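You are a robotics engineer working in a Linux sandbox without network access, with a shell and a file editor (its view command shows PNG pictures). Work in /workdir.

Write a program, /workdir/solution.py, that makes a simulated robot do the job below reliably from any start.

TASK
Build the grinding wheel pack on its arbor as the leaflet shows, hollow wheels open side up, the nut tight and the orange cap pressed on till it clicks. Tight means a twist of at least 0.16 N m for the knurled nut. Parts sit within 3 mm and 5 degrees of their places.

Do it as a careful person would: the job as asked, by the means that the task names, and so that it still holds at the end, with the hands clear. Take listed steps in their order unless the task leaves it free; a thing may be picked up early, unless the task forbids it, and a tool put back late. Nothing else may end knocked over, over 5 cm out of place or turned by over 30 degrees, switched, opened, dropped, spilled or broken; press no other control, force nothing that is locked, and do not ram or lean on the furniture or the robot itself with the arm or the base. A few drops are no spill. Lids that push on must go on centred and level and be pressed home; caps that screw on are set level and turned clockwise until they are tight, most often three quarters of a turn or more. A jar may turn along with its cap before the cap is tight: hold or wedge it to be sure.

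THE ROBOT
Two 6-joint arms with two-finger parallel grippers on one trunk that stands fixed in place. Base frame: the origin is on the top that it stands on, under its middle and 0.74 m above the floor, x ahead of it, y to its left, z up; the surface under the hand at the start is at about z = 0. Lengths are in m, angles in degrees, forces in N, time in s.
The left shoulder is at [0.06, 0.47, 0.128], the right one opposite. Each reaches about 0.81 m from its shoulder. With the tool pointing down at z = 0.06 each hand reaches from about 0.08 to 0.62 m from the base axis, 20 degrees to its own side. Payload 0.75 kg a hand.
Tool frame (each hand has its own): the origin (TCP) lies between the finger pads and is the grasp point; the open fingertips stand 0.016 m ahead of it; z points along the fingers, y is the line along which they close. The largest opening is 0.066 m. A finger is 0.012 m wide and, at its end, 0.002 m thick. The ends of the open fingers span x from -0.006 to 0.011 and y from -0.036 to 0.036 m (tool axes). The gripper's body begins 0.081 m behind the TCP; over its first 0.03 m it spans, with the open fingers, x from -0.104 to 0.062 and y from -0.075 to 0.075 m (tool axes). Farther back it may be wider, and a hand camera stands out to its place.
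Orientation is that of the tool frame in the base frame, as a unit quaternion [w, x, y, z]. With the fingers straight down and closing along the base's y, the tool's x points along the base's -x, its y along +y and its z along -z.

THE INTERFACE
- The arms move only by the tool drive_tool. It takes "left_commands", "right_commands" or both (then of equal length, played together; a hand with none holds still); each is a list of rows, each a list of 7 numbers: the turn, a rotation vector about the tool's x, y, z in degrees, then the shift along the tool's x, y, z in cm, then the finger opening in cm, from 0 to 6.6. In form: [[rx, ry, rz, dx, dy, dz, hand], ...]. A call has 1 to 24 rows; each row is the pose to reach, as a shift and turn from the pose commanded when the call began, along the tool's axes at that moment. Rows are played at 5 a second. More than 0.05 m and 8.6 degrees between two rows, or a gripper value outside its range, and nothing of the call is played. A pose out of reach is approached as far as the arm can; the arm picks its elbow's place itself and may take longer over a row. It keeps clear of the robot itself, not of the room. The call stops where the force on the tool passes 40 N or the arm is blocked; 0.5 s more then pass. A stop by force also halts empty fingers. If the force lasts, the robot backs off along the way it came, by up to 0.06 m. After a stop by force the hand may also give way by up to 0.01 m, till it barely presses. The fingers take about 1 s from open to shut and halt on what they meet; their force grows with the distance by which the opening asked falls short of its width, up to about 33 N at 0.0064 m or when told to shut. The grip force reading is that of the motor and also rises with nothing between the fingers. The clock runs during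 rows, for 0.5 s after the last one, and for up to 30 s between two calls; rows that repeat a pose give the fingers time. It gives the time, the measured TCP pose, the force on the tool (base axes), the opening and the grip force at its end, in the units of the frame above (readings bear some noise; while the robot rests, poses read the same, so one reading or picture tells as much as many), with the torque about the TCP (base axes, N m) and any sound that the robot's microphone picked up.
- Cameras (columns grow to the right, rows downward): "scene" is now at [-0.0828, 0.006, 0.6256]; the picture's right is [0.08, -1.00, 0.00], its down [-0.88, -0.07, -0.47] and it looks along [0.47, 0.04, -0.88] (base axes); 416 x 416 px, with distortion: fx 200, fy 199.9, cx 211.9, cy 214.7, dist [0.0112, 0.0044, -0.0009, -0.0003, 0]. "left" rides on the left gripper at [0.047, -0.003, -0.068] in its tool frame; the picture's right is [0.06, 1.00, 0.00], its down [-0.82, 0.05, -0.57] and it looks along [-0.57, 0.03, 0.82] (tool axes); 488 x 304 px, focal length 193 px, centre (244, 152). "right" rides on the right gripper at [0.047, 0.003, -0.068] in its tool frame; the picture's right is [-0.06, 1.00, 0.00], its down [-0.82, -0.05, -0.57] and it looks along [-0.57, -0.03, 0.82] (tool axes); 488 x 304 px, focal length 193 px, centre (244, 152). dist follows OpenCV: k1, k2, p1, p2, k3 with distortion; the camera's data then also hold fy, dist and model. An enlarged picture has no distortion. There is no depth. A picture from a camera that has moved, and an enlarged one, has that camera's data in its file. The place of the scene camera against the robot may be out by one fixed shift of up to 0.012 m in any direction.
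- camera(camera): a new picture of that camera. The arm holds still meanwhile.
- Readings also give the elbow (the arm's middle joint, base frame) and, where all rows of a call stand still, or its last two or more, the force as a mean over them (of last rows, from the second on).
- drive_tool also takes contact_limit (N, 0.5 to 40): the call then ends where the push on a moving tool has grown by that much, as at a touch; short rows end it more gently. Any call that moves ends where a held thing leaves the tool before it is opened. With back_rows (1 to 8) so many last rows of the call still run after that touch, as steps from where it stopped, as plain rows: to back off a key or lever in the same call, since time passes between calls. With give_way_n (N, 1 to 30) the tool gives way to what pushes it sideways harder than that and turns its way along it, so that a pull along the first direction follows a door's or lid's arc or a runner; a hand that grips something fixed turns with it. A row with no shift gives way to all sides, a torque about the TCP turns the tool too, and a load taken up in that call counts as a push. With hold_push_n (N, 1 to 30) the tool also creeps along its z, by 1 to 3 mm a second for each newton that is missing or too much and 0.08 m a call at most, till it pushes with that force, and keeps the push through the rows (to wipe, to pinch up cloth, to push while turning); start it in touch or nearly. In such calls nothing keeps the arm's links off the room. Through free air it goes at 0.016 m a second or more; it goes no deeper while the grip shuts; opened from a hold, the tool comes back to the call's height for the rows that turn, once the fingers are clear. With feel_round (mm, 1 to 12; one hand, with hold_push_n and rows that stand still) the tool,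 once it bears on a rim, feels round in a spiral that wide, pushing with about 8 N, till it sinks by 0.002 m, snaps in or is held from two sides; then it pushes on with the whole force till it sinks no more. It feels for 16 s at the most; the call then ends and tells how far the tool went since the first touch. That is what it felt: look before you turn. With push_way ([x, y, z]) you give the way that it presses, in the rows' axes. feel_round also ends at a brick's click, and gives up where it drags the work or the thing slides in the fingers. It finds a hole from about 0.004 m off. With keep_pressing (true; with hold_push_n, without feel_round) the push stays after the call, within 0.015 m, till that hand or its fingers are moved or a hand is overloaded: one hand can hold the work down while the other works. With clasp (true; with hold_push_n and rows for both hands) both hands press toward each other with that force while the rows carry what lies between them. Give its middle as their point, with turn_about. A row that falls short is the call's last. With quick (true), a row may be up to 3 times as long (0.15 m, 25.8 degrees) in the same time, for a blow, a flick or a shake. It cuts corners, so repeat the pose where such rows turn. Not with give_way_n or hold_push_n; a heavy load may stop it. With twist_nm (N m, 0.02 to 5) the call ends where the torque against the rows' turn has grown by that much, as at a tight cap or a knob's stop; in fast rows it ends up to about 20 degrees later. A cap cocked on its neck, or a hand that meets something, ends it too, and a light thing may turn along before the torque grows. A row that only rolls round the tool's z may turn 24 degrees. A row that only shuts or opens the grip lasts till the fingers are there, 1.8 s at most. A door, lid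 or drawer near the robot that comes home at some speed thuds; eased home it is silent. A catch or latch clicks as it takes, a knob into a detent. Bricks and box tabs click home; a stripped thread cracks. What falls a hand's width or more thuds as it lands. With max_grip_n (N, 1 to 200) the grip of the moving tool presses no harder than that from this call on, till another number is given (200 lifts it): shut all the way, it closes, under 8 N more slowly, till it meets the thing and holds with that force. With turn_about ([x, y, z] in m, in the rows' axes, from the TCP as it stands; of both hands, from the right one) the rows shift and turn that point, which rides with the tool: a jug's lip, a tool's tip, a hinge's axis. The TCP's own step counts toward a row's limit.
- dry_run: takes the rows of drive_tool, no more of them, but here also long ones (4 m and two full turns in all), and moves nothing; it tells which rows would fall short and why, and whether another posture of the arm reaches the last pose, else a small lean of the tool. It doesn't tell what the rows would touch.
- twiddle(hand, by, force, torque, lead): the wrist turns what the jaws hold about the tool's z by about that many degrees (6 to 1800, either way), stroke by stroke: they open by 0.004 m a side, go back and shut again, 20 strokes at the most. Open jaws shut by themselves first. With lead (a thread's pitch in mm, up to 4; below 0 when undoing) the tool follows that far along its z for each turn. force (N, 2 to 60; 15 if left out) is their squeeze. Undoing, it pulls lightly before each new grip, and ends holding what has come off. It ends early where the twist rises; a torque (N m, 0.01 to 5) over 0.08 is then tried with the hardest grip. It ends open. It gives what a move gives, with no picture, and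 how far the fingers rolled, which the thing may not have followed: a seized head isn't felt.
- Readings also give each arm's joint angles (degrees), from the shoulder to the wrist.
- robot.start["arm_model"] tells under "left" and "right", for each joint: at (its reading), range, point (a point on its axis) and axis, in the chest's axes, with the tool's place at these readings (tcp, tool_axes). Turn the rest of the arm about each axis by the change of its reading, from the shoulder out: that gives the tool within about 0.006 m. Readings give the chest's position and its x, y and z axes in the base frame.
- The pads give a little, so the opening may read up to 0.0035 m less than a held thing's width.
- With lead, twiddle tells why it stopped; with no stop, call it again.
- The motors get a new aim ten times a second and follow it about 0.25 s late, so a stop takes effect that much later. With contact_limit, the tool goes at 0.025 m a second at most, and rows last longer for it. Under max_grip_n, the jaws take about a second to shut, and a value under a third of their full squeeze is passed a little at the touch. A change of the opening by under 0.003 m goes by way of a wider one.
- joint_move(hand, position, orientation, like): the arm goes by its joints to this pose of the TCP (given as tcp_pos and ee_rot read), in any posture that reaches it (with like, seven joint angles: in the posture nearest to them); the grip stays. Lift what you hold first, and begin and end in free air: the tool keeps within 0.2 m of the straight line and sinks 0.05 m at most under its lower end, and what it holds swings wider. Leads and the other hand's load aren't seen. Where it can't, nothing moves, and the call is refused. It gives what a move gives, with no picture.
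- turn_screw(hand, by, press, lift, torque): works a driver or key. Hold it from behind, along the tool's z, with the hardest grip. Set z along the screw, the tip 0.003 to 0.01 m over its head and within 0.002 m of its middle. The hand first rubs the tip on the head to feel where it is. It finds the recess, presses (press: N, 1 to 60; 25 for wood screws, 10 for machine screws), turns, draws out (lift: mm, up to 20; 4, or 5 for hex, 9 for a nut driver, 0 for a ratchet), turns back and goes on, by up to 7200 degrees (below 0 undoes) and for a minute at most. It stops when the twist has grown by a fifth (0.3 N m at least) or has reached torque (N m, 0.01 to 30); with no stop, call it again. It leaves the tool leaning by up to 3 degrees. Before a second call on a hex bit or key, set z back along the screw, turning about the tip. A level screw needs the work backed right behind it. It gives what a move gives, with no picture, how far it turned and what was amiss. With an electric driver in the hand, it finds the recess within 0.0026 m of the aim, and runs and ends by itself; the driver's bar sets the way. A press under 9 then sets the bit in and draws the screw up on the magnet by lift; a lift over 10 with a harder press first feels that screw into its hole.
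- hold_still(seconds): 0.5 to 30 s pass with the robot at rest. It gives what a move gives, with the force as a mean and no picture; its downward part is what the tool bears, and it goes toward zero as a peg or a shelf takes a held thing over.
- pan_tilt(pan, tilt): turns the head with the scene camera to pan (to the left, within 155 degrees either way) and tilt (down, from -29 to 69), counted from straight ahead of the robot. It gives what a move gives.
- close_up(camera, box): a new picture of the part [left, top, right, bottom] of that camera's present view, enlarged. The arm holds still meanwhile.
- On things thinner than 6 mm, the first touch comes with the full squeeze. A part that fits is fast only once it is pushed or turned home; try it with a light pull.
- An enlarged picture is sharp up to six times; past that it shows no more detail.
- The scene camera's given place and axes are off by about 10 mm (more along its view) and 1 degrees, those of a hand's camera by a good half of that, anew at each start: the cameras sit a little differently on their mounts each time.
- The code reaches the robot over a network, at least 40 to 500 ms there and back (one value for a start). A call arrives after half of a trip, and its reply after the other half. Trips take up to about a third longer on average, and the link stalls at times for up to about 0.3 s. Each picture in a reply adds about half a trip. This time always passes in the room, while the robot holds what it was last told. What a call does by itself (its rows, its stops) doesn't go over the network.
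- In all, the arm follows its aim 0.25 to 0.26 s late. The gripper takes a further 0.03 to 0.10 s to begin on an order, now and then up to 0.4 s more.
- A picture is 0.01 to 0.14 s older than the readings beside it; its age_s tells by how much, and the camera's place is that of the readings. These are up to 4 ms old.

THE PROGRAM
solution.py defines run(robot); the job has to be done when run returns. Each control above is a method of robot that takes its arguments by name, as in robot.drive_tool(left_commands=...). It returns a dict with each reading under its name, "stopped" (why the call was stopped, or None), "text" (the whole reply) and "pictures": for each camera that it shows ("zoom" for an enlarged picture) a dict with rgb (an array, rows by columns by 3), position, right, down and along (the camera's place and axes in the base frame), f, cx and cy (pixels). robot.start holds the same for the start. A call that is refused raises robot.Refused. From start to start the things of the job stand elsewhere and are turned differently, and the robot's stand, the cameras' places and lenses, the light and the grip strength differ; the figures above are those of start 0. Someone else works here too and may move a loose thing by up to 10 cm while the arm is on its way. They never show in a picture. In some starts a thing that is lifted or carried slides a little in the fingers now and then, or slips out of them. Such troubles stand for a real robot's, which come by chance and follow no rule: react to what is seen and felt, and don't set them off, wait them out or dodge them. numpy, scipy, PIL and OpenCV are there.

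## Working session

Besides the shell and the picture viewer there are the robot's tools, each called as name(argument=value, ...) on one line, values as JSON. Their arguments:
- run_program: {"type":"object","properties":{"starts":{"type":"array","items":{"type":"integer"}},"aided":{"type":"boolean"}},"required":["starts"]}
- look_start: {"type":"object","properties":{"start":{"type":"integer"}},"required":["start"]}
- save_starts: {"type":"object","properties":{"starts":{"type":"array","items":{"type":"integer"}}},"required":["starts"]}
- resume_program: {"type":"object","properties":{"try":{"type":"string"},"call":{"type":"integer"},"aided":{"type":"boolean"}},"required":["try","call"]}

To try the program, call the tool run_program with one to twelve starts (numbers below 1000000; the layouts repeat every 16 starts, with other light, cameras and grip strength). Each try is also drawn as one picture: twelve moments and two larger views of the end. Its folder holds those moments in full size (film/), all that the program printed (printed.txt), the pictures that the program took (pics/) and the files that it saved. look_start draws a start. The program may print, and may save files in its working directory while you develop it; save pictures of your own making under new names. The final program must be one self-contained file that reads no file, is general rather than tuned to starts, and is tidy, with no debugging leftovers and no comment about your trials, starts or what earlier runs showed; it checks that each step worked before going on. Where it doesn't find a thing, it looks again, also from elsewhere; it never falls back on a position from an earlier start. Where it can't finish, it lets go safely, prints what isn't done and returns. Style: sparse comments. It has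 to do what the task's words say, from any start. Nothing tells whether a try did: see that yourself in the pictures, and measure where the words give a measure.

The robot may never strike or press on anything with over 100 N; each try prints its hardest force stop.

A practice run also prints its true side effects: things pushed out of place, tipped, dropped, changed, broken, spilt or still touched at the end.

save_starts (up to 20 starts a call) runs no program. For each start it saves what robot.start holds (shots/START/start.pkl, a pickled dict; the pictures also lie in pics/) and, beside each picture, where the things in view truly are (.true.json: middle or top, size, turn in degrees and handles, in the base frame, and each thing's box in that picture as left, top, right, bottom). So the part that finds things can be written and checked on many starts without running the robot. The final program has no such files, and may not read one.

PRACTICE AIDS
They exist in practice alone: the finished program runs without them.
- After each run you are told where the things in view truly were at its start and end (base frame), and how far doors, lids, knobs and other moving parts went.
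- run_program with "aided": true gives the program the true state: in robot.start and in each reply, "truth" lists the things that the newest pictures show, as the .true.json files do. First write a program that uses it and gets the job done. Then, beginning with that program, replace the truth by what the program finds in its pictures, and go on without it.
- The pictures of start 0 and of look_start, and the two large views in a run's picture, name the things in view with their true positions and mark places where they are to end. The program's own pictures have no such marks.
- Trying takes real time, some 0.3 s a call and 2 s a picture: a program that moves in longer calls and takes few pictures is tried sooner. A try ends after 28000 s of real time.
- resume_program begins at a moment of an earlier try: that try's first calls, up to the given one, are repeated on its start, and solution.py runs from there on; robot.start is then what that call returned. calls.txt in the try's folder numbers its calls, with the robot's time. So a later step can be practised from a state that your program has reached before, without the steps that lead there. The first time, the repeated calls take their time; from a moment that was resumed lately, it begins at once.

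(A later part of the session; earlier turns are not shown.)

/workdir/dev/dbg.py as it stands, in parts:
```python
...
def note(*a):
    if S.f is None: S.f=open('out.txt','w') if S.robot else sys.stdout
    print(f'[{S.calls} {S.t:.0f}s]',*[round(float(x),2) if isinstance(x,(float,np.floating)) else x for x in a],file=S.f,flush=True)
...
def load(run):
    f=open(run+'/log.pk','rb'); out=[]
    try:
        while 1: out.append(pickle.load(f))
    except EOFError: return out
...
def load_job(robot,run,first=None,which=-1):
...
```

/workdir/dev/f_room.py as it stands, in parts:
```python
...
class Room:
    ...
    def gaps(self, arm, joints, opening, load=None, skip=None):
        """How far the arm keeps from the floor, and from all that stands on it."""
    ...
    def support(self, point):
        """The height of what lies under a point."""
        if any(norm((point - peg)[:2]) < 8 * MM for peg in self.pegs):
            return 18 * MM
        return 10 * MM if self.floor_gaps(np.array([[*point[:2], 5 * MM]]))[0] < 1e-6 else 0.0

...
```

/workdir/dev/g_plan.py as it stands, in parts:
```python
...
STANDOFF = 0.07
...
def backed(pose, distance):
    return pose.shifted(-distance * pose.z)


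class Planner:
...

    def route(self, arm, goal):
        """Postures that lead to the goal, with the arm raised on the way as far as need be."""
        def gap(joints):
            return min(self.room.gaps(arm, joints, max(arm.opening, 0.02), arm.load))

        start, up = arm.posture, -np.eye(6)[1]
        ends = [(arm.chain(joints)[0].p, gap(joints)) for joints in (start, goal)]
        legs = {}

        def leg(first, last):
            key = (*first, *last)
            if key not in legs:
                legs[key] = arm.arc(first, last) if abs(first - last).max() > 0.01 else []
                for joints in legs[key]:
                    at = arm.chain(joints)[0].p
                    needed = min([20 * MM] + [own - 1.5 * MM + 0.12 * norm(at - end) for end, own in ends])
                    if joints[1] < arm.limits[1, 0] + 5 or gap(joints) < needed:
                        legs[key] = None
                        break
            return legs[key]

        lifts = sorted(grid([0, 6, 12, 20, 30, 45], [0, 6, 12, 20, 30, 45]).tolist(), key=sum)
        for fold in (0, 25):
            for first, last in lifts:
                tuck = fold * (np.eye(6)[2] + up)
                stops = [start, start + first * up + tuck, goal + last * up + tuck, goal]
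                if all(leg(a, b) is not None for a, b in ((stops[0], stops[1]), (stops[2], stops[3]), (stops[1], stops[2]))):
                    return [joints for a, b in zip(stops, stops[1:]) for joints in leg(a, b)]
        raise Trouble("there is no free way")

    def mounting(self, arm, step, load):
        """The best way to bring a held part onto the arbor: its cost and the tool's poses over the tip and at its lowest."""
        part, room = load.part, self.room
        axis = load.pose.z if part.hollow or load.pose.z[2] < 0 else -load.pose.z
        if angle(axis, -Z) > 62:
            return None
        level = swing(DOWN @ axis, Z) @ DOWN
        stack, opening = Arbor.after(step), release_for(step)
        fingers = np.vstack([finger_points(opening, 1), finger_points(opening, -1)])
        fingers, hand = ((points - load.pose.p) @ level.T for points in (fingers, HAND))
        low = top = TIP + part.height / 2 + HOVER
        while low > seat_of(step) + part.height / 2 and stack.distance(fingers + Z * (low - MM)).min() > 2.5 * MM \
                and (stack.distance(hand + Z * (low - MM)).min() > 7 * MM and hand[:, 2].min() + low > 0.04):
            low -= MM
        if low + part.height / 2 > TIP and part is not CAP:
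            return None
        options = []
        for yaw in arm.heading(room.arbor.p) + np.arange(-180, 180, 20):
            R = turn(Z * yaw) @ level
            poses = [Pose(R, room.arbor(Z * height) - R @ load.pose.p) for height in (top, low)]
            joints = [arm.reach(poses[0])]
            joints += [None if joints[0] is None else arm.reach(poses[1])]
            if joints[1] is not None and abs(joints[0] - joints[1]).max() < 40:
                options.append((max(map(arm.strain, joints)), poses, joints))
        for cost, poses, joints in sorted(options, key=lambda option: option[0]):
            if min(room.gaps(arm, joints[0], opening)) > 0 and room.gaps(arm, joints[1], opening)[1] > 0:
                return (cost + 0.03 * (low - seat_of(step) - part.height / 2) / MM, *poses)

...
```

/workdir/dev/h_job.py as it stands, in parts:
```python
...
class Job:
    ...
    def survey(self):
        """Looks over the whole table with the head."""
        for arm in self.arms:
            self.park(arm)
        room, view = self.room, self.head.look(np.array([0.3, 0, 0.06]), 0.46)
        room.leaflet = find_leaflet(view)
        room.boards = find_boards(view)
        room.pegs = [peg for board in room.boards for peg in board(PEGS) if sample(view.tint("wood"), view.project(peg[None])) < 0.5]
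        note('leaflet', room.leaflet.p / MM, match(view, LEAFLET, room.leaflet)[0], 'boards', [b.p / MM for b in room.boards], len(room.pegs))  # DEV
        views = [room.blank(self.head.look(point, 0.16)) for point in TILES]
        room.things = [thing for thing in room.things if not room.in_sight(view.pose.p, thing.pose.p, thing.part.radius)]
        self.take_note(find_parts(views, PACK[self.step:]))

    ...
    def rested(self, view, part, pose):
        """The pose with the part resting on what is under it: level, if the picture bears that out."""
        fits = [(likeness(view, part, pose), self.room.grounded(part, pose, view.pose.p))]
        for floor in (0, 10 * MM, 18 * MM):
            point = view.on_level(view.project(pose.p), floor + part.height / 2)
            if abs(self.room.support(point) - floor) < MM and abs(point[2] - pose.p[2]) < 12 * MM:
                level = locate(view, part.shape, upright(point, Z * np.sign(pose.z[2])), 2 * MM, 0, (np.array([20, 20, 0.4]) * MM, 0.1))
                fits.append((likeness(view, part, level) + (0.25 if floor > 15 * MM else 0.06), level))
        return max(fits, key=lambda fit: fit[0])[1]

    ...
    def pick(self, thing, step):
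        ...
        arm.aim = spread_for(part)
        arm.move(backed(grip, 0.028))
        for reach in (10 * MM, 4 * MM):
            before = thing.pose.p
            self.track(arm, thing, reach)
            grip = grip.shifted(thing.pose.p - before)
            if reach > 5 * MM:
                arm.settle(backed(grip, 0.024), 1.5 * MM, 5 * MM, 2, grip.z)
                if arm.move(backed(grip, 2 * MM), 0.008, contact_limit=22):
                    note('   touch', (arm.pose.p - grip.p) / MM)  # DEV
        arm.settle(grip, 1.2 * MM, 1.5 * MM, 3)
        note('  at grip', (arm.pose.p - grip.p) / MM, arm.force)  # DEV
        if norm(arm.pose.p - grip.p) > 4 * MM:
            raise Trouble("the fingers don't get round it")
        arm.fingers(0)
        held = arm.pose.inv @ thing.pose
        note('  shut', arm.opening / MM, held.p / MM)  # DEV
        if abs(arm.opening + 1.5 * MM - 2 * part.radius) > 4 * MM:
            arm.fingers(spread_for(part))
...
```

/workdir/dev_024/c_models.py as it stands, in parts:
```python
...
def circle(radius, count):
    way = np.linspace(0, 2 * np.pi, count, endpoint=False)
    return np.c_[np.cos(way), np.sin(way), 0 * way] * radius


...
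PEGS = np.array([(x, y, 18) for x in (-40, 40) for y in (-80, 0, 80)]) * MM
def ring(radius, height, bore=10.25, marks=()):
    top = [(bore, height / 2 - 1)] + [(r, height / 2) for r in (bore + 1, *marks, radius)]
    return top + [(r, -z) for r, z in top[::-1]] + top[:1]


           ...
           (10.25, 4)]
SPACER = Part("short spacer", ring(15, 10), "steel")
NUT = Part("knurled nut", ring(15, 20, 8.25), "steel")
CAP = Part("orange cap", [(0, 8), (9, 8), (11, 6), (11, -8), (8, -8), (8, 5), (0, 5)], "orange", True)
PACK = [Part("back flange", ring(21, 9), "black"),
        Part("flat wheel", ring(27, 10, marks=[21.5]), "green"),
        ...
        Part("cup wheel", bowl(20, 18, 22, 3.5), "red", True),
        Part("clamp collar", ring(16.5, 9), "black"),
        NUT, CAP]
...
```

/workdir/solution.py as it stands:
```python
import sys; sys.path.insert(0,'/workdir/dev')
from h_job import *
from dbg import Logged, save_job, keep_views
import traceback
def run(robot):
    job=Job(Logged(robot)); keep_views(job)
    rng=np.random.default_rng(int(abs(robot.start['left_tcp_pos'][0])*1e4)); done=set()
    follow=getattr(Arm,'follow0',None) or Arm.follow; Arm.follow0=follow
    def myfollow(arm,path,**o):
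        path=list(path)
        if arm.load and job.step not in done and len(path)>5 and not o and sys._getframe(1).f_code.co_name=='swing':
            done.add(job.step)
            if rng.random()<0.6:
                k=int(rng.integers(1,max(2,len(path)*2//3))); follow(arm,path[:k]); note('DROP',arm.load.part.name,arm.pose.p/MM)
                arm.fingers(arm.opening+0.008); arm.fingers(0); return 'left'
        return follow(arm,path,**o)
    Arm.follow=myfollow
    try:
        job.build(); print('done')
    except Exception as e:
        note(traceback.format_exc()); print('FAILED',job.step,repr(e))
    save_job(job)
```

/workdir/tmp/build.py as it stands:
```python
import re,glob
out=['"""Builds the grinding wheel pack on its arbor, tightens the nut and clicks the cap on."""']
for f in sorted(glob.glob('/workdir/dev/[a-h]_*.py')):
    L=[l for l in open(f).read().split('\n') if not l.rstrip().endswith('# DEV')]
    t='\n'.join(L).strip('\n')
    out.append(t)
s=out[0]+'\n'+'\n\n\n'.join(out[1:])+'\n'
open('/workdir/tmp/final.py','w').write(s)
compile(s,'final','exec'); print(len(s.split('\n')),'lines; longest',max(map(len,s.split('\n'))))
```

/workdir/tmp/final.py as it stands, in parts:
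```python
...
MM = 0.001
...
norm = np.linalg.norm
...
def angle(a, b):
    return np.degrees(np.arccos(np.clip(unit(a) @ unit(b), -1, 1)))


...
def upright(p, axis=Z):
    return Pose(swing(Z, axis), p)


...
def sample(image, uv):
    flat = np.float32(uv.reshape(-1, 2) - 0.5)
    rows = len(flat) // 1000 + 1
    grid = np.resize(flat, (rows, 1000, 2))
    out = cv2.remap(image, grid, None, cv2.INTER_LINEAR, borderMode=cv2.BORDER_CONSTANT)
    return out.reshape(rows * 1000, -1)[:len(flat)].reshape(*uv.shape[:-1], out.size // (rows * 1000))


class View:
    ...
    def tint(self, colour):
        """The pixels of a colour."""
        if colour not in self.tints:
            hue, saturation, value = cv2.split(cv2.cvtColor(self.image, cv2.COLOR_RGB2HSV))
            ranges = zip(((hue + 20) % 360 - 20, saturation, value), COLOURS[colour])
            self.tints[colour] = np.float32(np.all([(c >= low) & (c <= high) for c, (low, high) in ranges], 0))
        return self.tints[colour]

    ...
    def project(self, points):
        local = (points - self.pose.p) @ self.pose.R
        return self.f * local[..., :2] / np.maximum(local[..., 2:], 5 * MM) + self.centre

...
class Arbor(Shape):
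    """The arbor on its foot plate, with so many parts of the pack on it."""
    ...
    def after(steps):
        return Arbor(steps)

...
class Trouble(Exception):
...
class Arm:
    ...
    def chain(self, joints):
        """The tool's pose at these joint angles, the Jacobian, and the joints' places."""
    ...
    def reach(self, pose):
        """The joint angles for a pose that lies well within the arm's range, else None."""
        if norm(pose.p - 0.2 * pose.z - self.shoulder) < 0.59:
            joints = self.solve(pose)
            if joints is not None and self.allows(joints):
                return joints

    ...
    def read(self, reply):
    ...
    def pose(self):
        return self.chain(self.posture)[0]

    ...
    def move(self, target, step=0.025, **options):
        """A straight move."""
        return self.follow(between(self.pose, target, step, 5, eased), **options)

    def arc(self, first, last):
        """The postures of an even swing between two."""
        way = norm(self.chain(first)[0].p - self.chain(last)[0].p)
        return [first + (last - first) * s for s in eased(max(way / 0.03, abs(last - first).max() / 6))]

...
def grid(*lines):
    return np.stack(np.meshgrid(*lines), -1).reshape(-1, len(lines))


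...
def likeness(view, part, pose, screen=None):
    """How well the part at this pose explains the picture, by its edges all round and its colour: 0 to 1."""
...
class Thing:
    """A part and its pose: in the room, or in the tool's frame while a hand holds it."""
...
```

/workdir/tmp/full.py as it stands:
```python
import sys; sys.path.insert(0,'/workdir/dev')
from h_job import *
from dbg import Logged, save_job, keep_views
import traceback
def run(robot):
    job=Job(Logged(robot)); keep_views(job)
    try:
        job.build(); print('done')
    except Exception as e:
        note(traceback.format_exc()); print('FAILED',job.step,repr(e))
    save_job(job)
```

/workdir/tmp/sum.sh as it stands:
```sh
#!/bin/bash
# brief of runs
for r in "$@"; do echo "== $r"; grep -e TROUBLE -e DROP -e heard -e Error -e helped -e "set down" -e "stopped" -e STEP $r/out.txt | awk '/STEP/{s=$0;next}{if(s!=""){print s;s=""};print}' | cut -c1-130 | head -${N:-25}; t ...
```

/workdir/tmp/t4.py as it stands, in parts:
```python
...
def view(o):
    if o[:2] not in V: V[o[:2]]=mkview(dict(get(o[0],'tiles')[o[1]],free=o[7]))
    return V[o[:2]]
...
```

```bash
cd /workdir && python3 - <<'E'
p='/workdir/dev/c_models.py'; s=open(p).read()
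s=s.replace('ring(15, 10)','ring(14.7, 10)').replace('ring(15, 20, 8.25)','ring(14.7, 20, 8.25)').replace('ring(21, 9)','ring(20.6, 9)').replace('ring(16.5, 9)','ring(16.1, 9)')
open(p,'w').write(s)
p='/workdir/dev/f_room.py'; s=open(p).read()
s=s.replace("[:2]) < 8 * MM for peg","[:2]) < 15 * MM for peg")
open(p,'w').write(s)
p='/workdir/dev/h_job.py'; s=open(p).read()
s=s.replace('''                fits.append((likeness(view, part, level) + (0.25 if floor > 15 * MM else 0.06), level))
''','''                on_peg = floor > 15 * MM and angle(level.z, pose.z) < 12
                fits.append((likeness(view, part, level) + (0.5 if on_peg else 0.06), level))
''')
s=s.replace('''if sample(view.tint("wood"), view.project(peg[None])) < 0.5]''','''
                     if sample(view.tint("wood"), view.project(peg + circle(7 * MM, 8))).mean() < 0.75]''').replace("for peg in board(PEGS) \n","for peg in board(PEGS)\n")
s=s.replace('''                if arm.move(backed(grip, 2 * MM), 0.008, contact_limit=22):
                    note('   touch', (arm.pose.p - grip.p) / MM)  # DEV
''','''                arm.move(backed(grip, 2 * MM), 0.008, contact_limit=22)
''')
open(p,'w').write(s)
p='/workdir/dev/g_plan.py'; s=open(p).read()
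a=s.index("    def route("); b=s.index("    def mounting(")
s=s[:a]+'''    def route(self, arm, goal):
        """Postures that lead to the goal, with the arm raised on the way as far as need be."""
        def gap(joints):
            return min(self.room.gaps(arm, joints, max(arm.opening, 0.02), arm.load))

        @lru_cache(None)
        def leg(first, last, berth):
            first, last = np.array(first), np.array(last)
            postures = arm.arc(first, last) if abs(first - last).max() > 0.01 else []
            for joints in postures:
                at = arm.chain(joints)[0].p
                needed = min([berth] + [own - 1.5 * MM + 0.12 * norm(at - end) for end, own in ends])
                if joints[1] < min(arm.limits[1, 0] + 5, start[1]) or gap(joints) < needed:
                    return None
            return postures

        start, up = arm.posture, -np.eye(6)[1]
        ends = [(arm.chain(joints)[0].p, gap(joints)) for joints in (start, goal)]
        lifts = sorted(grid([0, 6, 12, 20, 30, 45], [0, 6, 12, 20, 30, 45]).tolist(), key=sum)
        for berth, fold in ((0.02, 0), (0.02, 25), (0.02, -25), (0.008, 0)):
            tuck = fold * np.eye(6)[2] + max(fold, 0) * up
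            for first, last in lifts:
                stops = [tuple(joints) for joints in (start, start + first * up + tuck, goal + last * up + tuck, goal)]
                if all(leg(*stops[i:i + 2], berth) is not None for i in (0, 2, 1)):
                    return [joints for i in range(3) for joints in leg(*stops[i:i + 2], berth)]
        raise Trouble("there is no free way")

'''+s[b:]
open(p,'w').write(s)
E
python3 tmp/build.py; python3 - <<'E'
import pickle,sys; sys.path.insert(0,'/workdir/dev')
from dbg import load
st=load('/workdir/runs/027_start19')[0][2]; print(st['arm_model']['right']['range'])
E
```

```text
1638 lines; longest 140
[[-175.0, 175.0], [-104.0, 70.0], [0.0, 0.0], [2.0, 178.0], [-175.0, 175.0], [-105.0, 126.0], [-175.0, 175.0]]
```

```bash
cd /workdir && cat > tmp/t9.py <<'E'
import sys; sys.path.insert(0,'dev')
from h_job import *
from dbg import *
run='runs/027_start19'; L=load(run)
class R: start=L[642][2]; Refused=RuntimeError
job=load_job(R,run); job.step=10; job.room.stack=Arbor.after(10); arm=job.arms[1]
job.room.things=[Thing(CAP,upright(np.array([169.5,-337.5,18.5])*MM))]
g=arm.chain(np.array([51.2,-20.3,152.5,-0.2,47.8,-33.8]))[0]; goal=arm.reach(backed(g,STANDOFF))
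print(arm.posture,goal,arm.opening,np.array(job.room.gaps(arm,arm.posture,arm.opening))/MM,np.array(job.room.gaps(arm,goal,arm.opening))/MM)
for j in arm.arc(arm.posture,goal): print(j,np.array(job.room.gaps(arm,j,arm.opening))/MM)
print(len(job.plan.route(arm,goal)))
E
python3 tmp/t9.py
```

```text
[ 53.  -29.1 143.6  -2.3  66.1 -65.6] [ 51.2 -30.7 143.8  -0.2  66.9 -33.8] 0.0397 [66.9 12.8] [66.9 27.5]
[ 52.8 -29.2 143.6  -2.1  66.2 -63. ] [66.7 12. ]
[ 52.5 -29.5 143.7  -1.8  66.3 -57.7] [66.4 11.8]
[ 52.3 -29.7 143.7  -1.4  66.4 -52.4] [66.3 13. ]
[ 52.  -30.  143.7  -1.   66.5 -47.1] [66.3 15.8]
[ 51.7 -30.3 143.8  -0.7  66.7 -41.8] [66.5 19.8]
[ 51.4 -30.6 143.8  -0.3  66.8 -36.5] [66.8 24.8]
[ 51.2 -30.7 143.8  -0.2  66.9 -33.8] [66.9 27.5]
7
```

```bash
cd /workdir && cp tmp/full.py solution.py
```

```text
(no output)
```

run_program(starts=[32,33,34,35,36,37,40,41])

```text
start 32: the program ran to its end; ended at 801 s after 492 calls; force stops 0; side effects: none; picture: runs/028_start32/film.png
truly, at the start (base frame, m): back flange middle [0.315, -0.136, 0.023], turned -93.0 degrees; flat grinding wheel middle [0.182, 0.151, 0.023], turned -109.0 degrees; short spacer middle [0.31, 0.276, 0.023], turned -109.0 degrees; pointed grinding wheel middle [0.284, 0.2, 0.023], turned -109.0 degrees; long spacer middle [0.337, -0.01, 0.01], turned -91.0 degrees; dish grinding wheel middle [0.207, 0.38, 0.007], turned 31.0 degrees; short spacer middle [0.39, -0.221, 0.023], turned -93.0 degrees; cup grinding wheel middle [0.138, -0.193, 0.01], turned 29.0 degrees; clamp collar middle [0.208, 0.226, 0.023], turned -109.0 degrees; knurled nut middle [0.178, -0.316, 0.01], turned 24.0 degrees; thread cap middle [0.274, -0.097, 0.013], turned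 -17.0 degrees; peg board middle [0.246, 0.213, 0.012], turned -109.0 degrees; peg board middle [0.351, -0.218, 0.012], turned -93.0 degrees; wheel pack leaflet middle [0.575, -0.007, 0.133], turned -97.0 degrees
truly, at the end (base frame, m): back flange middle [0.267, -0.01, 0.049], turned -158.0 degrees; flat grinding wheel middle [0.267, -0.01, 0.058], turned -108.0 degrees; short spacer middle [0.267, -0.01, 0.068], turned -43.0 degrees; pointed grinding wheel middle [0.267, -0.01, 0.078], turned -117.0 degrees; long spacer middle [0.267, -0.01, 0.093], turned -66.0 degrees; dish grinding wheel middle [0.267, -0.01, 0.109], turned -137.0 degrees; short spacer middle [0.267, -0.01, 0.115], turned 174.0 degrees; cup grinding wheel middle [0.267, -0.01, 0.13], turned 24.0 degrees; clamp collar middle [0.267, -0.01, 0.133], turned -71.0 degrees; knurled nut middle [0.267, -0.01, 0.148], turned -64.0 degrees; thread cap middle [0.267, -0.01, 0.169], turned -76.0 degrees; peg board middle [0.246, 0.214, 0.012], turned -109.0 degrees; peg board middle [0.351, -0.218, 0.012], turned -93.0 degrees; shipping label middle [0.425, 0.755, 0.075], turned -90.0 degrees; work shorts middle [0.139, -0.752, 0.032], its own corners (two of the hem, then the upper outer ends) [[0.095, -0.744, 0.001], [0.105, -0.857, 0.001], [0.214, -0.866, 0.006], [0.235, -0.745, 0.002]], the middle of its top edge [0.172, -0.827, 0.001], 19% lying open; label feeder middle [0.451, 0.755, 0.038], turned -90.0 degrees
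done

start 33: the program ran to its end; ended at 758 s after 459 calls; force stops 0; side effects: none; picture: runs/028_start33/film.png
truly, at the start (base frame, m): back flange middle [0.17, -0.161, 0.023], turned -93.0 degrees; flat grinding wheel middle [0.166, 0.153, 0.023], turned -98.0 degrees; short spacer middle [0.266, 0.301, 0.023], turned -98.0 degrees; pointed grinding wheel middle [0.256, 0.221, 0.023], turned -98.0 degrees; long spacer middle [0.103, 0.0, 0.01], turned -140.0 degrees; dish grinding wheel middle [0.203, 0.364, 0.012], turned 51.0 degrees; short spacer middle [0.245, -0.246, 0.023], turned -93.0 degrees; cup grinding wheel middle [0.293, -0.068, 0.01], turned -162.0 degrees; clamp collar middle [0.177, 0.232, 0.023], turned -98.0 degrees; knurled nut middle [0.05, -0.142, 0.01], turned 34.0 degrees; thread cap middle [0.237, -0.294, 0.018], turned -137.0 degrees; wheel pack leaflet middle [0.472, 0.046, 0.133], turned -96.0 degrees; peg board middle [0.205, -0.243, 0.012], turned -93.0 degrees; peg board middle [0.216, 0.227, 0.012], turned -98.0 degrees
truly, at the end (base frame, m): flat grinding wheel middle [0.167, -0.01, 0.058], turned -78.0 degrees; short spacer middle [0.167, -0.01, 0.115], turned 148.0 degrees; pointed grinding wheel middle [0.167, -0.01, 0.078], turned -118.0 degrees; dish grinding wheel middle [0.167, -0.01, 0.109], turned -131.0 degrees; short spacer middle [0.167, -0.01, 0.068], turned -71.0 degrees; cup grinding wheel middle [0.167, -0.01, 0.13], turned -100.0 degrees; clamp collar middle [0.167, -0.01, 0.133], turned 114.0 degrees; knurled nut middle [0.167, -0.01, 0.148], turned 15.0 degrees; thread cap middle [0.167, -0.01, 0.169], turned -111.0 degrees; peg board middle [0.205, -0.243, 0.012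], turned -93.0 degrees; peg board middle [0.216, 0.227, 0.012], turned -97.0 degrees; shipping label middle [0.325, 0.755, 0.075], turned -90.0 degrees; label feeder middle [0.351, 0.755, 0.038], turned -90.0 degrees
done

start 34: the program ran to its end; ended at 712 s after 418 calls; force stops 0; side effects: none; picture: runs/028_start34/film.png
truly, at the start (base frame, m): back flange middle [0.071, -0.119, 0.023], turned -105.0 degrees; flat grinding wheel middle [0.104, 0.141, 0.023], turned -111.0 degrees; short spacer middle [0.237, 0.261, 0.023], turned -111.0 degrees; pointed grinding wheel middle [0.208, 0.187, 0.023], turned -111.0 degrees; long spacer middle [0.176, 0.312, 0.023], turned -57.0 degrees; dish grinding wheel middle [-0.006, 0.257, 0.007], turned 54.0 degrees; short spacer middle [0.128, -0.217, 0.023], turned -105.0 degrees; cup grinding wheel middle [0.26, -0.236, 0.01], turned -51.0 degrees; clamp collar middle [0.133, 0.216, 0.023], turned -111.0 degrees; knurled nut middle [0.174, -0.158, 0.02], turned 111.0 degrees; thread cap middle [0.062, -0.28, 0.018], turned 15.0 degrees; wheel pack leaflet middle [0.442, 0.013, 0.133], turned -85.0 degrees; peg board middle [0.171, 0.201, 0.012], turned -111.0 degrees
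truly, at the end (base frame, m): flat grinding wheel middle [0.117, -0.01, 0.058], turned -50.0 degrees; short spacer middle [0.117, -0.01, 0.068], turned -68.0 degrees; pointed grinding wheel middle [0.117, -0.01, 0.078], turned -115.0 degrees; dish grinding wheel middle [0.117, -0.01, 0.109], turned 70.0 degrees; cup grinding wheel middle [0.117, -0.01, 0.13], turned -24.0 degrees; clamp collar middle [0.117, -0.01, 0.133], turned -84.0 degrees; knurled nut middle [0.117, -0.01, 0.148], turned -164.0 degrees; thread cap middle [0.117, -0.01, 0.169], turned -27.0 degrees; label feeder middle [0.301, 0.755, 0.038], turned -90.0 degrees; peg board middle [0.17, 0.202, 0.012], turned -111.0 degrees; peg board middle [0.09, -0.207, 0.012], turned -105.0 degrees
done

start 35: the program ran to its end; ended at 734 s after 487 calls; force stops 1, the hardest at 50 N; side effects: none; picture: runs/028_start35/film.png
truly, at the start (base frame, m): back flange middle [0.101, -0.147, 0.023], turned -90.0 degrees; flat grinding wheel middle [0.087, 0.105, 0.023], turned -90.0 degrees; short spacer middle [0.167, 0.265, 0.023], turned -90.0 degrees; pointed grinding wheel middle [0.167, 0.185, 0.023], turned -90.0 degrees; long spacer middle [0.234, 0.262, 0.01], turned -76.0 degrees; dish grinding wheel middle [-0.012, 0.198, 0.007], turned 107.0 degrees; short spacer middle [0.181, -0.228, 0.023], turned -90.0 degrees; cup grinding wheel middle [-0.003, -0.205, 0.01], turned -8.0 degrees; clamp collar middle [0.087, 0.185, 0.023], turned -90.0 degrees; knurled nut middle [0.258, -0.129, 0.01], turned -9.0 degrees; thread cap middle [0.161, -0.336, 0.018], turned -21.0 degrees; wheel pack leaflet middle [0.425, -0.127, 0.133], turned -95.0 degrees; peg board middle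 [0.127, 0.185, 0.012], turned -90.0 degrees; peg board middle [0.141, -0.228, 0.012], turned -90.0 degrees
truly, at the end (base frame, m): flat grinding wheel middle [0.117, -0.01, 0.058], turned 154.0 degrees; pointed grinding wheel middle [0.117, -0.01, 0.078], turned -177.0 degrees; long spacer middle [0.117, -0.01, 0.093], turned -110.0 degrees; dish grinding wheel middle [0.117, -0.01, 0.109], turned 118.0 degrees; cup grinding wheel middle [0.117, -0.01, 0.13], turned -12.0 degrees; clamp collar middle [0.117, -0.01, 0.133], turned -32.0 degrees; knurled nut middle [0.117, -0.01, 0.148], turned 11.0 degrees; thread cap middle [0.117, -0.01, 0.169], turned -17.0 degrees; peg board middle [0.141, -0.228, 0.012], turned -90.0 degrees; label feeder middle [0.301, 0.755, 0.038], turned -90.0 degrees; peg board middle [0.127, 0.185, 0.012], turned -90.0 degrees; wheel pack leaflet middle [0.425, -0.127, 0.133], turned -95.0 degrees; work shorts middle [-0.011, -0.752, 0.032], its own corners (two of the hem, then the upper outer ends) [[-0.055, -0.744, 0.001], [-0.045, -0.857, 0.001], [0.064, -0.866, 0.006], [0.085, -0.745, 0.002]], the middle of its top edge [0.022, -0.827, 0.001], 19% lying open
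done

start 36: the program ran to its end; ended at 596 s after 386 calls; force stops 0; side effects: none; picture: runs/028_start36/film.png
truly, at the start (base frame, m): back flange middle [0.242, -0.157, 0.023], turned -90.0 degrees; flat grinding wheel middle [0.075, 0.114, 0.023], turned -80.0 degrees; short spacer middle [0.127, 0.285, 0.023], turned -80.0 degrees; pointed grinding wheel middle [0.141, 0.206, 0.023], turned -80.0 degrees; long spacer middle [0.349, 0.193, 0.01], turned -56.0 degrees; dish grinding wheel middle [0.254, 0.343, 0.007], turned 63.0 degrees; short spacer middle [0.323, -0.237, 0.023], turned -90.0 degrees; cup grinding wheel middle [0.093, -0.16, 0.01], turned 166.0 degrees; clamp collar middle [0.062, 0.193, 0.023], turned -80.0 degrees; knurled nut middle [0.108, -0.24, 0.01], turned -173.0 degrees; thread cap middle [0.282, -0.318, 0.018], turned 168.0 degrees; peg board middle [0.283, -0.237, 0.012], turned -90.0 degrees; peg board middle [0.101, 0.2, 0.012], turned -80.0 degrees; wheel pack leaflet middle [0.527, 0.014, 0.133], turned -84.0 degrees
truly, at the end (base frame, m): back flange middle [0.217, -0.01, 0.049], turned -31.0 degrees; flat grinding wheel middle [0.217, -0.01, 0.058], turned -64.0 degrees; pointed grinding wheel middle [0.217, -0.01, 0.078], turned -83.0 degrees; long spacer middle [0.217, -0.01, 0.093], turned -86.0 degrees; dish grinding wheel middle [0.217, -0.01, 0.109], turned -73.0 degrees; short spacer middle [0.217, -0.01, 0.115], turned 6.0 degrees; cup grinding wheel middle [0.217, -0.01, 0.13], turned 156.0 degrees; clamp collar middle [0.217, -0.01, 0.133], turned -35.0 degrees; knurled nut middle [0.217, -0.01, 0.148], turned 176.0 degrees; thread cap middle [0.217, -0.01, 0.169],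 turned -142.0 degrees; peg board middle [0.283, -0.237, 0.012], turned -90.0 degrees; label feeder middle [0.401, 0.755, 0.038], turned -90.0 degrees; peg board middle [0.101, 0.2, 0.012], turned -80.0 degrees; work shorts middle [0.09, -0.752, 0.032], its own corners (two of the hem, then the upper outer ends) [[0.045, -0.744, 0.001], [0.056, -0.857, 0.001], [0.165, -0.866, 0.006], [0.185, -0.745, 0.002]], the middle of its top edge [0.122, -0.827, 0.001], 19% lying open
done

start 37: the program ran to its end; ended at 746 s after 426 calls; force stops 0; side effects: none; picture: runs/028_start37/film.png
truly, at the start (base frame, m): back flange middle [0.286, -0.139, 0.023], turned -91.0 degrees; flat grinding wheel middle [0.233, 0.091, 0.023], turned -87.0 degrees; short spacer middle [0.305, 0.255, 0.023], turned -87.0 degrees; pointed grinding wheel middle [0.309, 0.175, 0.023], turned -87.0 degrees; long spacer middle [0.388, 0.273, 0.01], turned -12.0 degrees; dish grinding wheel middle [0.143, 0.279, 0.007], turned 86.0 degrees; short spacer middle [0.364, -0.221, 0.023], turned -91.0 degrees; cup grinding wheel middle [0.188, -0.359, 0.01], turned -168.0 degrees; clamp collar middle [0.229, 0.171, 0.023], turned -87.0 degrees; knurled nut middle [0.289, -0.052, 0.02], turned -39.0 degrees; thread cap middle [0.396, -0.039, 0.008], turned 177.0 degrees; peg board middle [0.269, 0.173, 0.012], turned -87.0 degrees; peg board middle [0.324, -0.22, 0.012], turned -91.0 degrees; work shorts middle [0.139, -0.752, 0.032], its own corners (two of the hem, then the upper outer ends) [[0.095, -0.744, 0.001], [0.105, -0.857, 0.001], [0.214, -0.866, 0.006], [0.235, -0.745, 0.002]], the middle of its top edge [0.172, -0.827, 0.001], 19% lying open
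truly, at the end (base frame, m): back flange middle [0.267, -0.01, 0.049], turned 167.0 degrees; flat grinding wheel middle [0.267, -0.01, 0.058], turned -126.0 degrees; short spacer middle [0.267, -0.01, 0.068], turned 177.0 degrees; pointed grinding wheel middle [0.267, -0.01, 0.078], turned -123.0 degrees; long spacer middle [0.267, -0.01, 0.093], turned -48.0 degrees; dish grinding wheel middle [0.267, -0.01, 0.109], turned -48.0 degrees; short spacer middle [0.267, -0.01, 0.115], turned -164.0 degrees; cup grinding wheel middle [0.267, -0.01, 0.13], turned -1.0 degrees; clamp collar middle [0.267, -0.01, 0.133], turned 148.0 degrees; knurled nut middle [0.267, -0.01, 0.148], turned -98.0 degrees; thread cap middle [0.267, -0.01, 0.169], turned -150.0 degrees; peg board middle [0.324, -0.221, 0.012], turned -91.0 degrees; shipping label middle [0.425, 0.755, 0.075], turned -90.0 degrees; peg board middle [0.269, 0.173, 0.012], turned -87.0 degrees; work shorts middle [0.139, -0.752, 0.032], its own corners (two of the hem, then the upper outer ends) [[0.095, -0.744, 0.001], [0.105, -0.857, 0.001], [0.214, -0.866, 0.006], [0.235, -0.745, 0.002]], the middle of its top edge [0.172, -0.827, 0.001], 19% lying open; label feeder middle [0.451, 0.755, 0.038], turned -90.0 degrees
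done

start 40: the program ran to its end; ended at 843 s after 533 calls; force stops 0; side effects: none; picture: runs/028_start40/film.png
truly, at the start (base frame, m): back flange middle [0.039, -0.181, 0.023], turned -74.0 degrees; flat grinding wheel middle [0.078, 0.134, 0.023], turned -99.0 degrees; short spacer middle [0.182, 0.279, 0.023], turned -99.0 degrees; pointed grinding wheel middle [0.17, 0.2, 0.023], turned -99.0 degrees; long spacer middle [0.253, -0.133, 0.01], turned -80.0 degrees; dish grinding wheel middle [0.114, 0.325, 0.018], turned -116.0 degrees; short spacer middle [0.139, -0.235, 0.023], turned -74.0 degrees; cup grinding wheel middle [0.221, 0.024, 0.01], turned 45.0 degrees; clamp collar middle [0.091, 0.213, 0.023], turned -99.0 degrees; knurled nut middle [0.0, 0.152, 0.01], turned 83.0 degrees; thread cap middle [0.092, -0.088, 0.008], turned -6.0 degrees; wheel pack leaflet middle [0.438, 0.053, 0.133], turned -88.0 degrees; peg board middle [0.1, -0.246, 0.012], turned -74.0 degrees; peg board middle [0.13, 0.207, 0.012], turned -99.0 degrees
truly, at the end (base frame, m): flat grinding wheel middle [0.117, -0.01, 0.058], turned -54.0 degrees; short spacer middle [0.117, -0.01, 0.068], turned -61.0 degrees; pointed grinding wheel middle [0.117, -0.01, 0.078], turned -118.0 degrees; long spacer middle [0.117, -0.01, 0.093], turned -60.0 degrees; dish grinding wheel middle [0.117, -0.01, 0.109], turned 2.0 degrees; cup grinding wheel middle [0.117, -0.01, 0.13], turned 88.0 degrees; clamp collar middle [0.117, -0.01, 0.133], turned -7.0 degrees; knurled nut middle [0.117, -0.01, 0.148], turned 75.0 degrees; thread cap middle [0.117, -0.01, 0.169], turned -80.0 degrees; shipping label middle [0.275, 0.755, 0.075], turned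 -90.0 degrees; peg board middle [0.101, -0.246, 0.012], turned -74.0 degrees; label feeder middle [0.301, 0.755, 0.038], turned -90.0 degrees; peg board middle [0.13, 0.207, 0.012], turned -99.0 degrees; work shorts middle [-0.011, -0.752, 0.032], its own corners (two of the hem, then the upper outer ends) [[-0.055, -0.744, 0.001], [-0.045, -0.857, 0.001], [0.064, -0.866, 0.006], [0.085, -0.745, 0.002]], the middle of its top edge [0.022, -0.827, 0.001], 19% lying open
done

start 41: the program ran to its end; ended at 723 s after 384 calls; force stops 0; side effects: none; picture: runs/028_start41/film.png
truly, at the start (base frame, m): back flange middle [0.105, -0.096, 0.023], turned -102.0 degrees; flat grinding wheel middle [0.201, 0.161, 0.023], turned -90.0 degrees; short spacer middle [0.282, 0.321, 0.023], turned -90.0 degrees; pointed grinding wheel middle [0.281, 0.241, 0.023], turned -90.0 degrees; long spacer middle [0.164, -0.015, 0.015], turned -175.0 degrees; dish grinding wheel middle [0.112, 0.223, 0.007], turned 5.0 degrees; short spacer middle [0.167, -0.191, 0.023], turned -102.0 degrees; cup grinding wheel middle [0.347, 0.007, 0.01], turned -157.0 degrees; clamp collar middle [0.201, 0.241, 0.023], turned -90.0 degrees; knurled nut middle [0.344, 0.076, 0.01], turned -163.0 degrees; thread cap middle [0.055, -0.299, 0.008], turned 58.0 degrees; peg board middle [0.241, 0.241, 0.012], turned -90.0 degrees; peg board middle [0.128, -0.183, 0.012], turned -102.0 degrees; wheel pack leaflet middle [0.532, -0.032, 0.133], turned -84.0 degrees
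truly, at the end (base frame, m): flat grinding wheel middle [0.217, 0.04, 0.058], turned -41.0 degrees; short spacer middle [0.217, 0.04, 0.068], turned 167.0 degrees; pointed grinding wheel middle [0.217, 0.04, 0.078], turned 167.0 degrees; dish grinding wheel middle [0.217, 0.04, 0.109], turned 18.0 degrees; cup grinding wheel middle [0.217, 0.04, 0.13], turned -175.0 degrees; clamp collar middle [0.217, 0.04, 0.133], turned 124.0 degrees; knurled nut middle [0.217, 0.04, 0.148], turned 172.0 degrees; thread cap middle [0.217, 0.04, 0.169], turned 175.0 degrees; peg board middle [0.241, 0.241, 0.012], turned -90.0 degrees; work shorts middle [0.09, -0.702, 0.032], its own corners (two of the hem, then the upper outer ends) [[0.045, -0.694, 0.001], [0.056, -0.807, 0.001], [0.165, -0.816, 0.006], [0.185, -0.695, 0.002]], the middle of its top edge [0.122, -0.777, 0.001], 19% lying open; peg board middle [0.128, -0.183, 0.012], turned -102.0 degrees; shipping label middle [0.375, 0.805, 0.075], turned -90.0 degrees; label feeder middle [0.401, 0.805, 0.038], turned -90.0 degrees
done
```

```bash
cd /workdir; N=20 tmp/sum.sh runs/028_* | grep -v -e "heard snap" -e saved -e "STEP 10"; n=$(grep -n "stopped" runs/028_start35/out.txt | head -1 | cut -d: -f1); sed -n "$((n-16)),$((n+14))p" runs/028_start35/out.txt | cut -c1-150
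```

```text
== runs/028_start32
[280 489s] STEP 9 knurled nut
[286 504s] TROUBLE it has gone from its place
[428 712s]   set down [ 115.7 -120.4   11.9] 87.67 [-0.1  1.1  2.4]
[451 748s]    stopped stopped in row 9 (right hand): the force on the tool changed by as much as was asked; the 
[455 754s]   set down [ 113.8 -120.    12.1] 20.43 [-0.3  0.6  3. ]
== runs/028_start33
[218 430s] STEP 7 cup wheel
[231 452s]    stopped stopped in row 2 (right hand): the held thing left the tool; the commanded pose is now the
[231 452s] TROUBLE it slipped out of the fingers
[271 502s] STEP 8 clamp collar
[281 524s] TROUBLE it gives no steady picture
== runs/028_start34
== runs/028_start35
[110 194s] STEP 3 pointed wheel
[121 212s]    stopped stopped in row 1 (left hand): the held thing left the tool; the commanded pose is now the 
[121 212s] TROUBLE the arm was stopped on its way
[175 293s]   helped on [ 0.2 -1.  -1.2] [-0.2 -1.9  2.1]
[303 486s] STEP 9 knurled nut
[441 667s] TROUBLE it is tight but stands too high
== runs/028_start36
== runs/028_start37
[41 57s] STEP 0 back flange
[74 141s]    stopped stopped in row 15 (right hand): the force on the tool changed by as much as was asked; the
[94 177s]    stopped stopped in row 15 (right hand): the force on the tool changed by as much as was asked; the
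== runs/028_start40
[234 393s] STEP 8 clamp collar
[250 421s]    stopped stopped in row 10 (left hand): the held thing left the tool; the commanded pose is now the
[250 421s] TROUBLE the arm was stopped on its way
[434 686s]   set down [ 241.5 -143.2   14.7] 97.46 [ 0.7  1.6 -3.8]
[437 689s] TROUBLE it isn't where it was seen
== runs/028_start41
[103 183s]   lowered False 154.0 155.69 [1.2 0.1] [ 1.9 -8.8  2. ] 28.9
[104 184s]   lowered False 140.0 137.74 [1.2 0.1] [ 0.3 -1.   1.3] 28.9
[105 188s]   lowered True 120.0 122.1 [-0.4  0.9] [1.2 0.7 6.6] 28.5
[106 191s]   lowered False 86.23 86.68 [-0.1  1.4] [1.4 3.4 6.4] 28.5
[110 194s]   on arbor 0.44 [0.2 0.6 1.2] 0.11 at seat 0.38
[110 194s] STEP 3 pointed wheel
[110 194s]   grasp 5.12 left lean 1.12 0.0 [ 68.8   3.8 126.6  -1.5  49.7 -50.8]
[112 203s]   inspect pointed wheel 0.67 0.27 alike 0.67 0.28
[112 203s]     rival 0.14 [-3.  -0.6  5.3]
[112 203s]     rested [173.6 187.3  22.5] 0.01 0.63
[112 203s]   grasp 2.76 left lean 0.01 0.0 [ 68.6   3.2 126.8  -0.1  50.  -56.2]
[114 205s]   track 0.64 0.74 [-0.2 -0.3 -1.1] 0.07
[116 207s]   track 0.58 0.67 [0.2 0.6 1. ] 0.14
[116 207s]   at grip [ 0.5 -0.3  0.9] [ 1.3 -0.4  3.1]
[117 208s]   shut 54.0 [ 2.6 -0.1  9.6]
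[120 210s]   in hand 0.0 [ 3.  -0.   9.8] 0.16 free 0.06 [11.3  3.9 12.3] 30.79 was [ 2.6 -0.   9.6] 54.8
[121 212s]    stopped stopped in row 1 (left hand): the held thing left the tool; the commanded pose is now the 
[121 212s] TROUBLE the arm was stopped on its way
[127 221s] leaflet [ 338.3 -117.3   -0.4] 0.87 boards [array([ 147.5, -225.7,    0. ]), array([131. , 183.6,   0. ])] 11
[139 221s]   found dish wheel 0.78 [ -6.5 195.2  11.9] 2.37
[139 221s]   found cup wheel 0.75 [   5.6 -204.8   11.4] 1.21
[139 221s]   found long spacer 0.61 [237.5 260.8  14. ] 0.4
[139 221s]   found clamp collar 0.6 [ 95.1 186.7  16.6] 1.48
[139 221s]   found pointed wheel 0.6 [180.5 188.3  15.6] 11.77
[139 221s]   found orange cap 0.58 [ 173.3 -339.    11.2] 2.39
[139 221s]   found short spacer 0.55 [ 193.7 -229.7   15.5] 0.74
[139 221s]   found knurled nut 0.53 [ 263.7 -126.8   14.5] 1.48
[142 239s]   on arbor 0.0 [ 0.1  0.1 -4.3] 0.03 at seat 0.0
[142 239s]   grasp 5.53 left lean 4.27 7.5 [ 63.7   4.9 125.4   5.   51.7  61.3]
[145 248s]   inspect pointed wheel 0.66 13.51 alike 0.66 13.48
[145 248s]     rival 0.11 [-5.1 -0.8  6.2]
```

```bash
cd /workdir && python3 - <<'E'
import sys; sys.path.insert(0,'dev')
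from dbg import load
import numpy as np
L=load('runs/028_start35')
for i,(n,k,r) in enumerate(L):
    if r.get('stopped') and ('N' in r['stopped'] and 'twist' not in r['stopped']): print(i,r['stopped'][:250],r['left_ft_force'],r['right_ft_force'])
E
awk '/STEP 9/{f=1} f' runs/028_start35/out.txt | grep -v -e settle -e rival | cut -c1-150 | head -90
```

```text
429 stopped in row 8 (right hand): the force on the tool passed its limit at 50 N (the readings are from after the stop); the commanded pose is now the measured one [0.5, 0.8, -0.2] [2.9, 5.3, 1.7]
[303 486s] STEP 9 knurled nut
[303 486s]   grasp 2.6 right lean 1.48 0.0 [ 58.6  19.1 105.1   1.8  56.   -6.3]
[306 496s]   inspect knurled nut 0.5 1.19 alike 0.5 1.18
[306 496s]     rested [ 263.9 -129.5   10. ] 0.0 0.49
[306 496s]   grasp 2.3 right lean 0.0 0.0 [ 59.2  19.2 106.   -0.   54.8  -6.1]
[308 498s]   track 0.57 0.67 [-0.2 -0.1 -2.1] 0.34
[311 500s]   track 0.48 0.61 [-0.1  0.1  0.7] 0.4
[313 502s]   at grip [-0.2 -0.5 -0.3] [ 2.9  4.7 -2.3]
[314 503s]   shut 28.5 [ 2.1 -0.2  9. ]
[317 505s]   in hand 0.49 [ 2.3 -0.2  9.1] 0.39 free 0.51 [ 2.6 -0.1  8.7] 0.88 was [ 2.1 -0.   9. ] 28.5
[319 508s]   in hand 0.36 [ 2.9 -0.6  8.6] 0.47 free 0.51 [ 2.9 -0.1  8.3] 0.68 was [ 2.3 -0.2  9.1] 28.5
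[319 508s]   arbor offset [-0.1 -0.1 -1. ] 0.62
[323 512s]   over tip [ 0.6 -0.   7.3] [1.6 8.7 0.5]
[324 517s]   lowered True 154.0 169.38 [-2.4  3.4] [ 0.3  1.4 16.2] 28.9
[327 518s]   in hand 0.14 [ 2.7 -0.8  8.3] 0.13 free 0.44 [ 2.7 -0.1  7.2] 6.48 was [ 2.9 -0.1  8.3] 28.5
[327 518s]   arbor offset [-0.3 -0.4 -0.1] 0.61
[329 521s]   over tip [0.2 0.7 6.8] [1.9 7.9 0.8]
[330 526s]   lowered True 154.0 152.17 [ 0.4 -0.7] [-0.4  0.   1.4] 28.5
[331 528s]   lowered True 147.0 146.75 [ 0.7 -1.4] [ 2.2  5.3 -1.7] 28.5
[334 530s]   on arbor 0.62 [-0.1 -1.1 10. ] 0.27 at seat 0.07
[338 538s]   on arbor 0.6 [ 0.1  0.4 10. ] 0.66 at seat 0.08
[344 546s]   stroke -144.97 104.54 [0.6 0.6] [-0.8 -1.5  0.5]
[347 550s]   on arbor 0.49 [-0.3 -0.2  8.8] 2.36 at seat 0.1
[353 557s]   stroke -144.81 104.46 [0.6 0.9] [ 2.5  7.  -0.5]
[356 561s]   on arbor 0.53 [-0.1 -0.1  7.7] 2.52 at seat 0.09
[362 569s]   stroke -145.07 104.71 [0.5 1. ] [ 2.2  7.3 -0.6]
[365 573s]   on arbor 0.52 [-0.2  0.   6.6] 1.01 at seat 0.07
[370 580s]   stroke -145.08 104.13 [0.7 0.5] [2.8 4.3 0.9]
[373 584s]   on arbor 0.5 [-0.1  0.3  5.3] 2.65 at seat 0.2
[378 590s]   stroke -145.36 104.27 [0.8 1. ] [2.3 6.6 0.9]
[381 594s]   on arbor 0.5 [-0.3  0.2  4.4] 2.53 at seat 0.27
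[386 601s]   stroke -145.18 104.17 [0.4 0.9] [ 1.4  2.1 -1.5]
[389 605s]   on arbor 0.46 [-0.6 -0.5  3.3] 2.31 at seat 0.11
[395 612s]   stroke -145.13 104.3 [0.3 0.7] [ 1.7  5.7 -0.1]
[398 616s]   on arbor 0.51 [ 0.1 -0.3  2.6] 2.3 at seat 0.44
[404 624s]   stroke -145.03 104.53 [0.3 0.7] [2.  3.1 0.1]
[407 628s]   on arbor 0.48 [-0.2 -0.2  2. ] 1.83 at seat 0.42
[414 636s]    twist 63.06 1.0 0.6
[415 637s]    twist 66.83 1.8 0.6
[416 638s]    twist 71.0 1.8 0.6
[417 638s]    twist 75.32 0.1 0.6
[419 640s]    twist 78.84 0.7 0.6
[420 641s]    twist 82.92 0.7 0.6
[421 642s]    twist 87.11 0.6 0.6
[422 642s]    twist 90.95 0.8 0.6
[423 643s]    twist 94.9 0.2 0.6
[424 644s]    twist 98.86 0.4 0.6
[425 645s]    twist 102.91 0.7 0.6
[426 646s]    twist 106.91 0.5 0.6
[427 647s]    twist 111.01 0.6 0.6
[427 647s]   stroke -144.85 111.01 [0.7 0.6] [-0.6  0.5  1.1]
[430 650s]   on arbor 0.25 [-2.1 -1.4 -0.5] 1.94 at seat 0.09
[438 665s]    twist 106.98 3.6 0.6
[438 665s]   stroke -144.83 106.98 [0.6 0.4] [ 0.5 -2.   0.2]
[441 667s]   on arbor 0.54 [-0.7  0.3  3.3] 1.77 at seat 0.51
[441 667s] TROUBLE it is tight but stands too high
[448 681s]   on arbor 0.53 [0.1 0.6 1.5] 1.33 at seat 0.52
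[454 688s]    twist -115.32 2.4 0.5
[455 688s]    twist -111.09 0.8 0.5
[456 689s]    twist -107.48 2.1 0.5
[457 690s]    twist -103.24 2.9 0.5
[458 691s]    twist -99.91 5.7 0.5
[458 691s]   stroke -145.46 -99.91 [0.5] [ 2.4 -1.1  0.5]
[461 693s]   on arbor 0.53 [ 0.4 -0.1  2.6] 0.46 at seat 0.53
[461 693s] STEP 10 orange cap
[461 693s]   grasp 10.85 right lean 2.39 0.0 [ 52.5 -19.1 151.6  -2.7  48.8 -55.8]
[463 702s]   inspect orange cap 0.8 0.18 alike 0.8 0.23
[463 702s]     rested [ 166.8 -338.8   18.2] 0.23 0.64
[463 702s]   grasp 4.86 right lean 0.23 0.0 [ 51.7 -20.8 152.9  -0.3  48.  -33.8]
[465 705s]   inspect orange cap 0.81 0.47 alike 0.81 0.48
[465 705s]     rested [ 166.4 -338.    18.6] 0.48 0.71
[465 705s]   grasp 4.09 right lean 0.48 0.0 [ 52.3 -21.  153.   -0.6  47.8 -35.5]
[467 707s]   track 0.8 0.86 [-0.5  0.4 -4.1] 0.07
[470 710s]   track 0.62 0.76 [-0.3  0.1  0.7] 0.12
[470 710s]   at grip [0.  0.6 1.4] [-0.1  0.9  2.6]
[471 711s]   shut 20.7 [ 2.6  0.8 11.5]
[474 713s]   in hand 0.45 [ 2.6 -0.4 11.7] 0.17 free 0.6 [ 3.1 -0.1 10.4] 0.41 was [ 2.6  0.  11.5] 20.7
[476 718s]   in hand 0.43 [ 3.2 -0.3 10.3] 0.11 free 0.49 [ 3.3 -0.1 10.1] 0.45 was [ 3.1 -0.1 10.4] 20.7
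[476 718s]   arbor offset [-0.1 -0.5 -0.4] 0.63
[479 721s]   over tip [0.1 1.  8.5] [-0.4 -0.2 -3.4]
[480 724s]   lowered True 160.3 163.23 [ 0.9 -0.3] [0.2 6.9 3.4] 20.7
[481 726s]   lowered True 160.3 162.52 [ 0.1 -0.3] [ 1.  -1.   8.7] 20.7
[482 726s]    heard snap
[482 726s]    press [  0.7   2.1 179.3] [ 2.  -0.6 12. ]
[486 730s]   on arbor 0.54 [-0.3 -0.1  1.2] 0.49 at seat 0.53
[487 734s] saved
```

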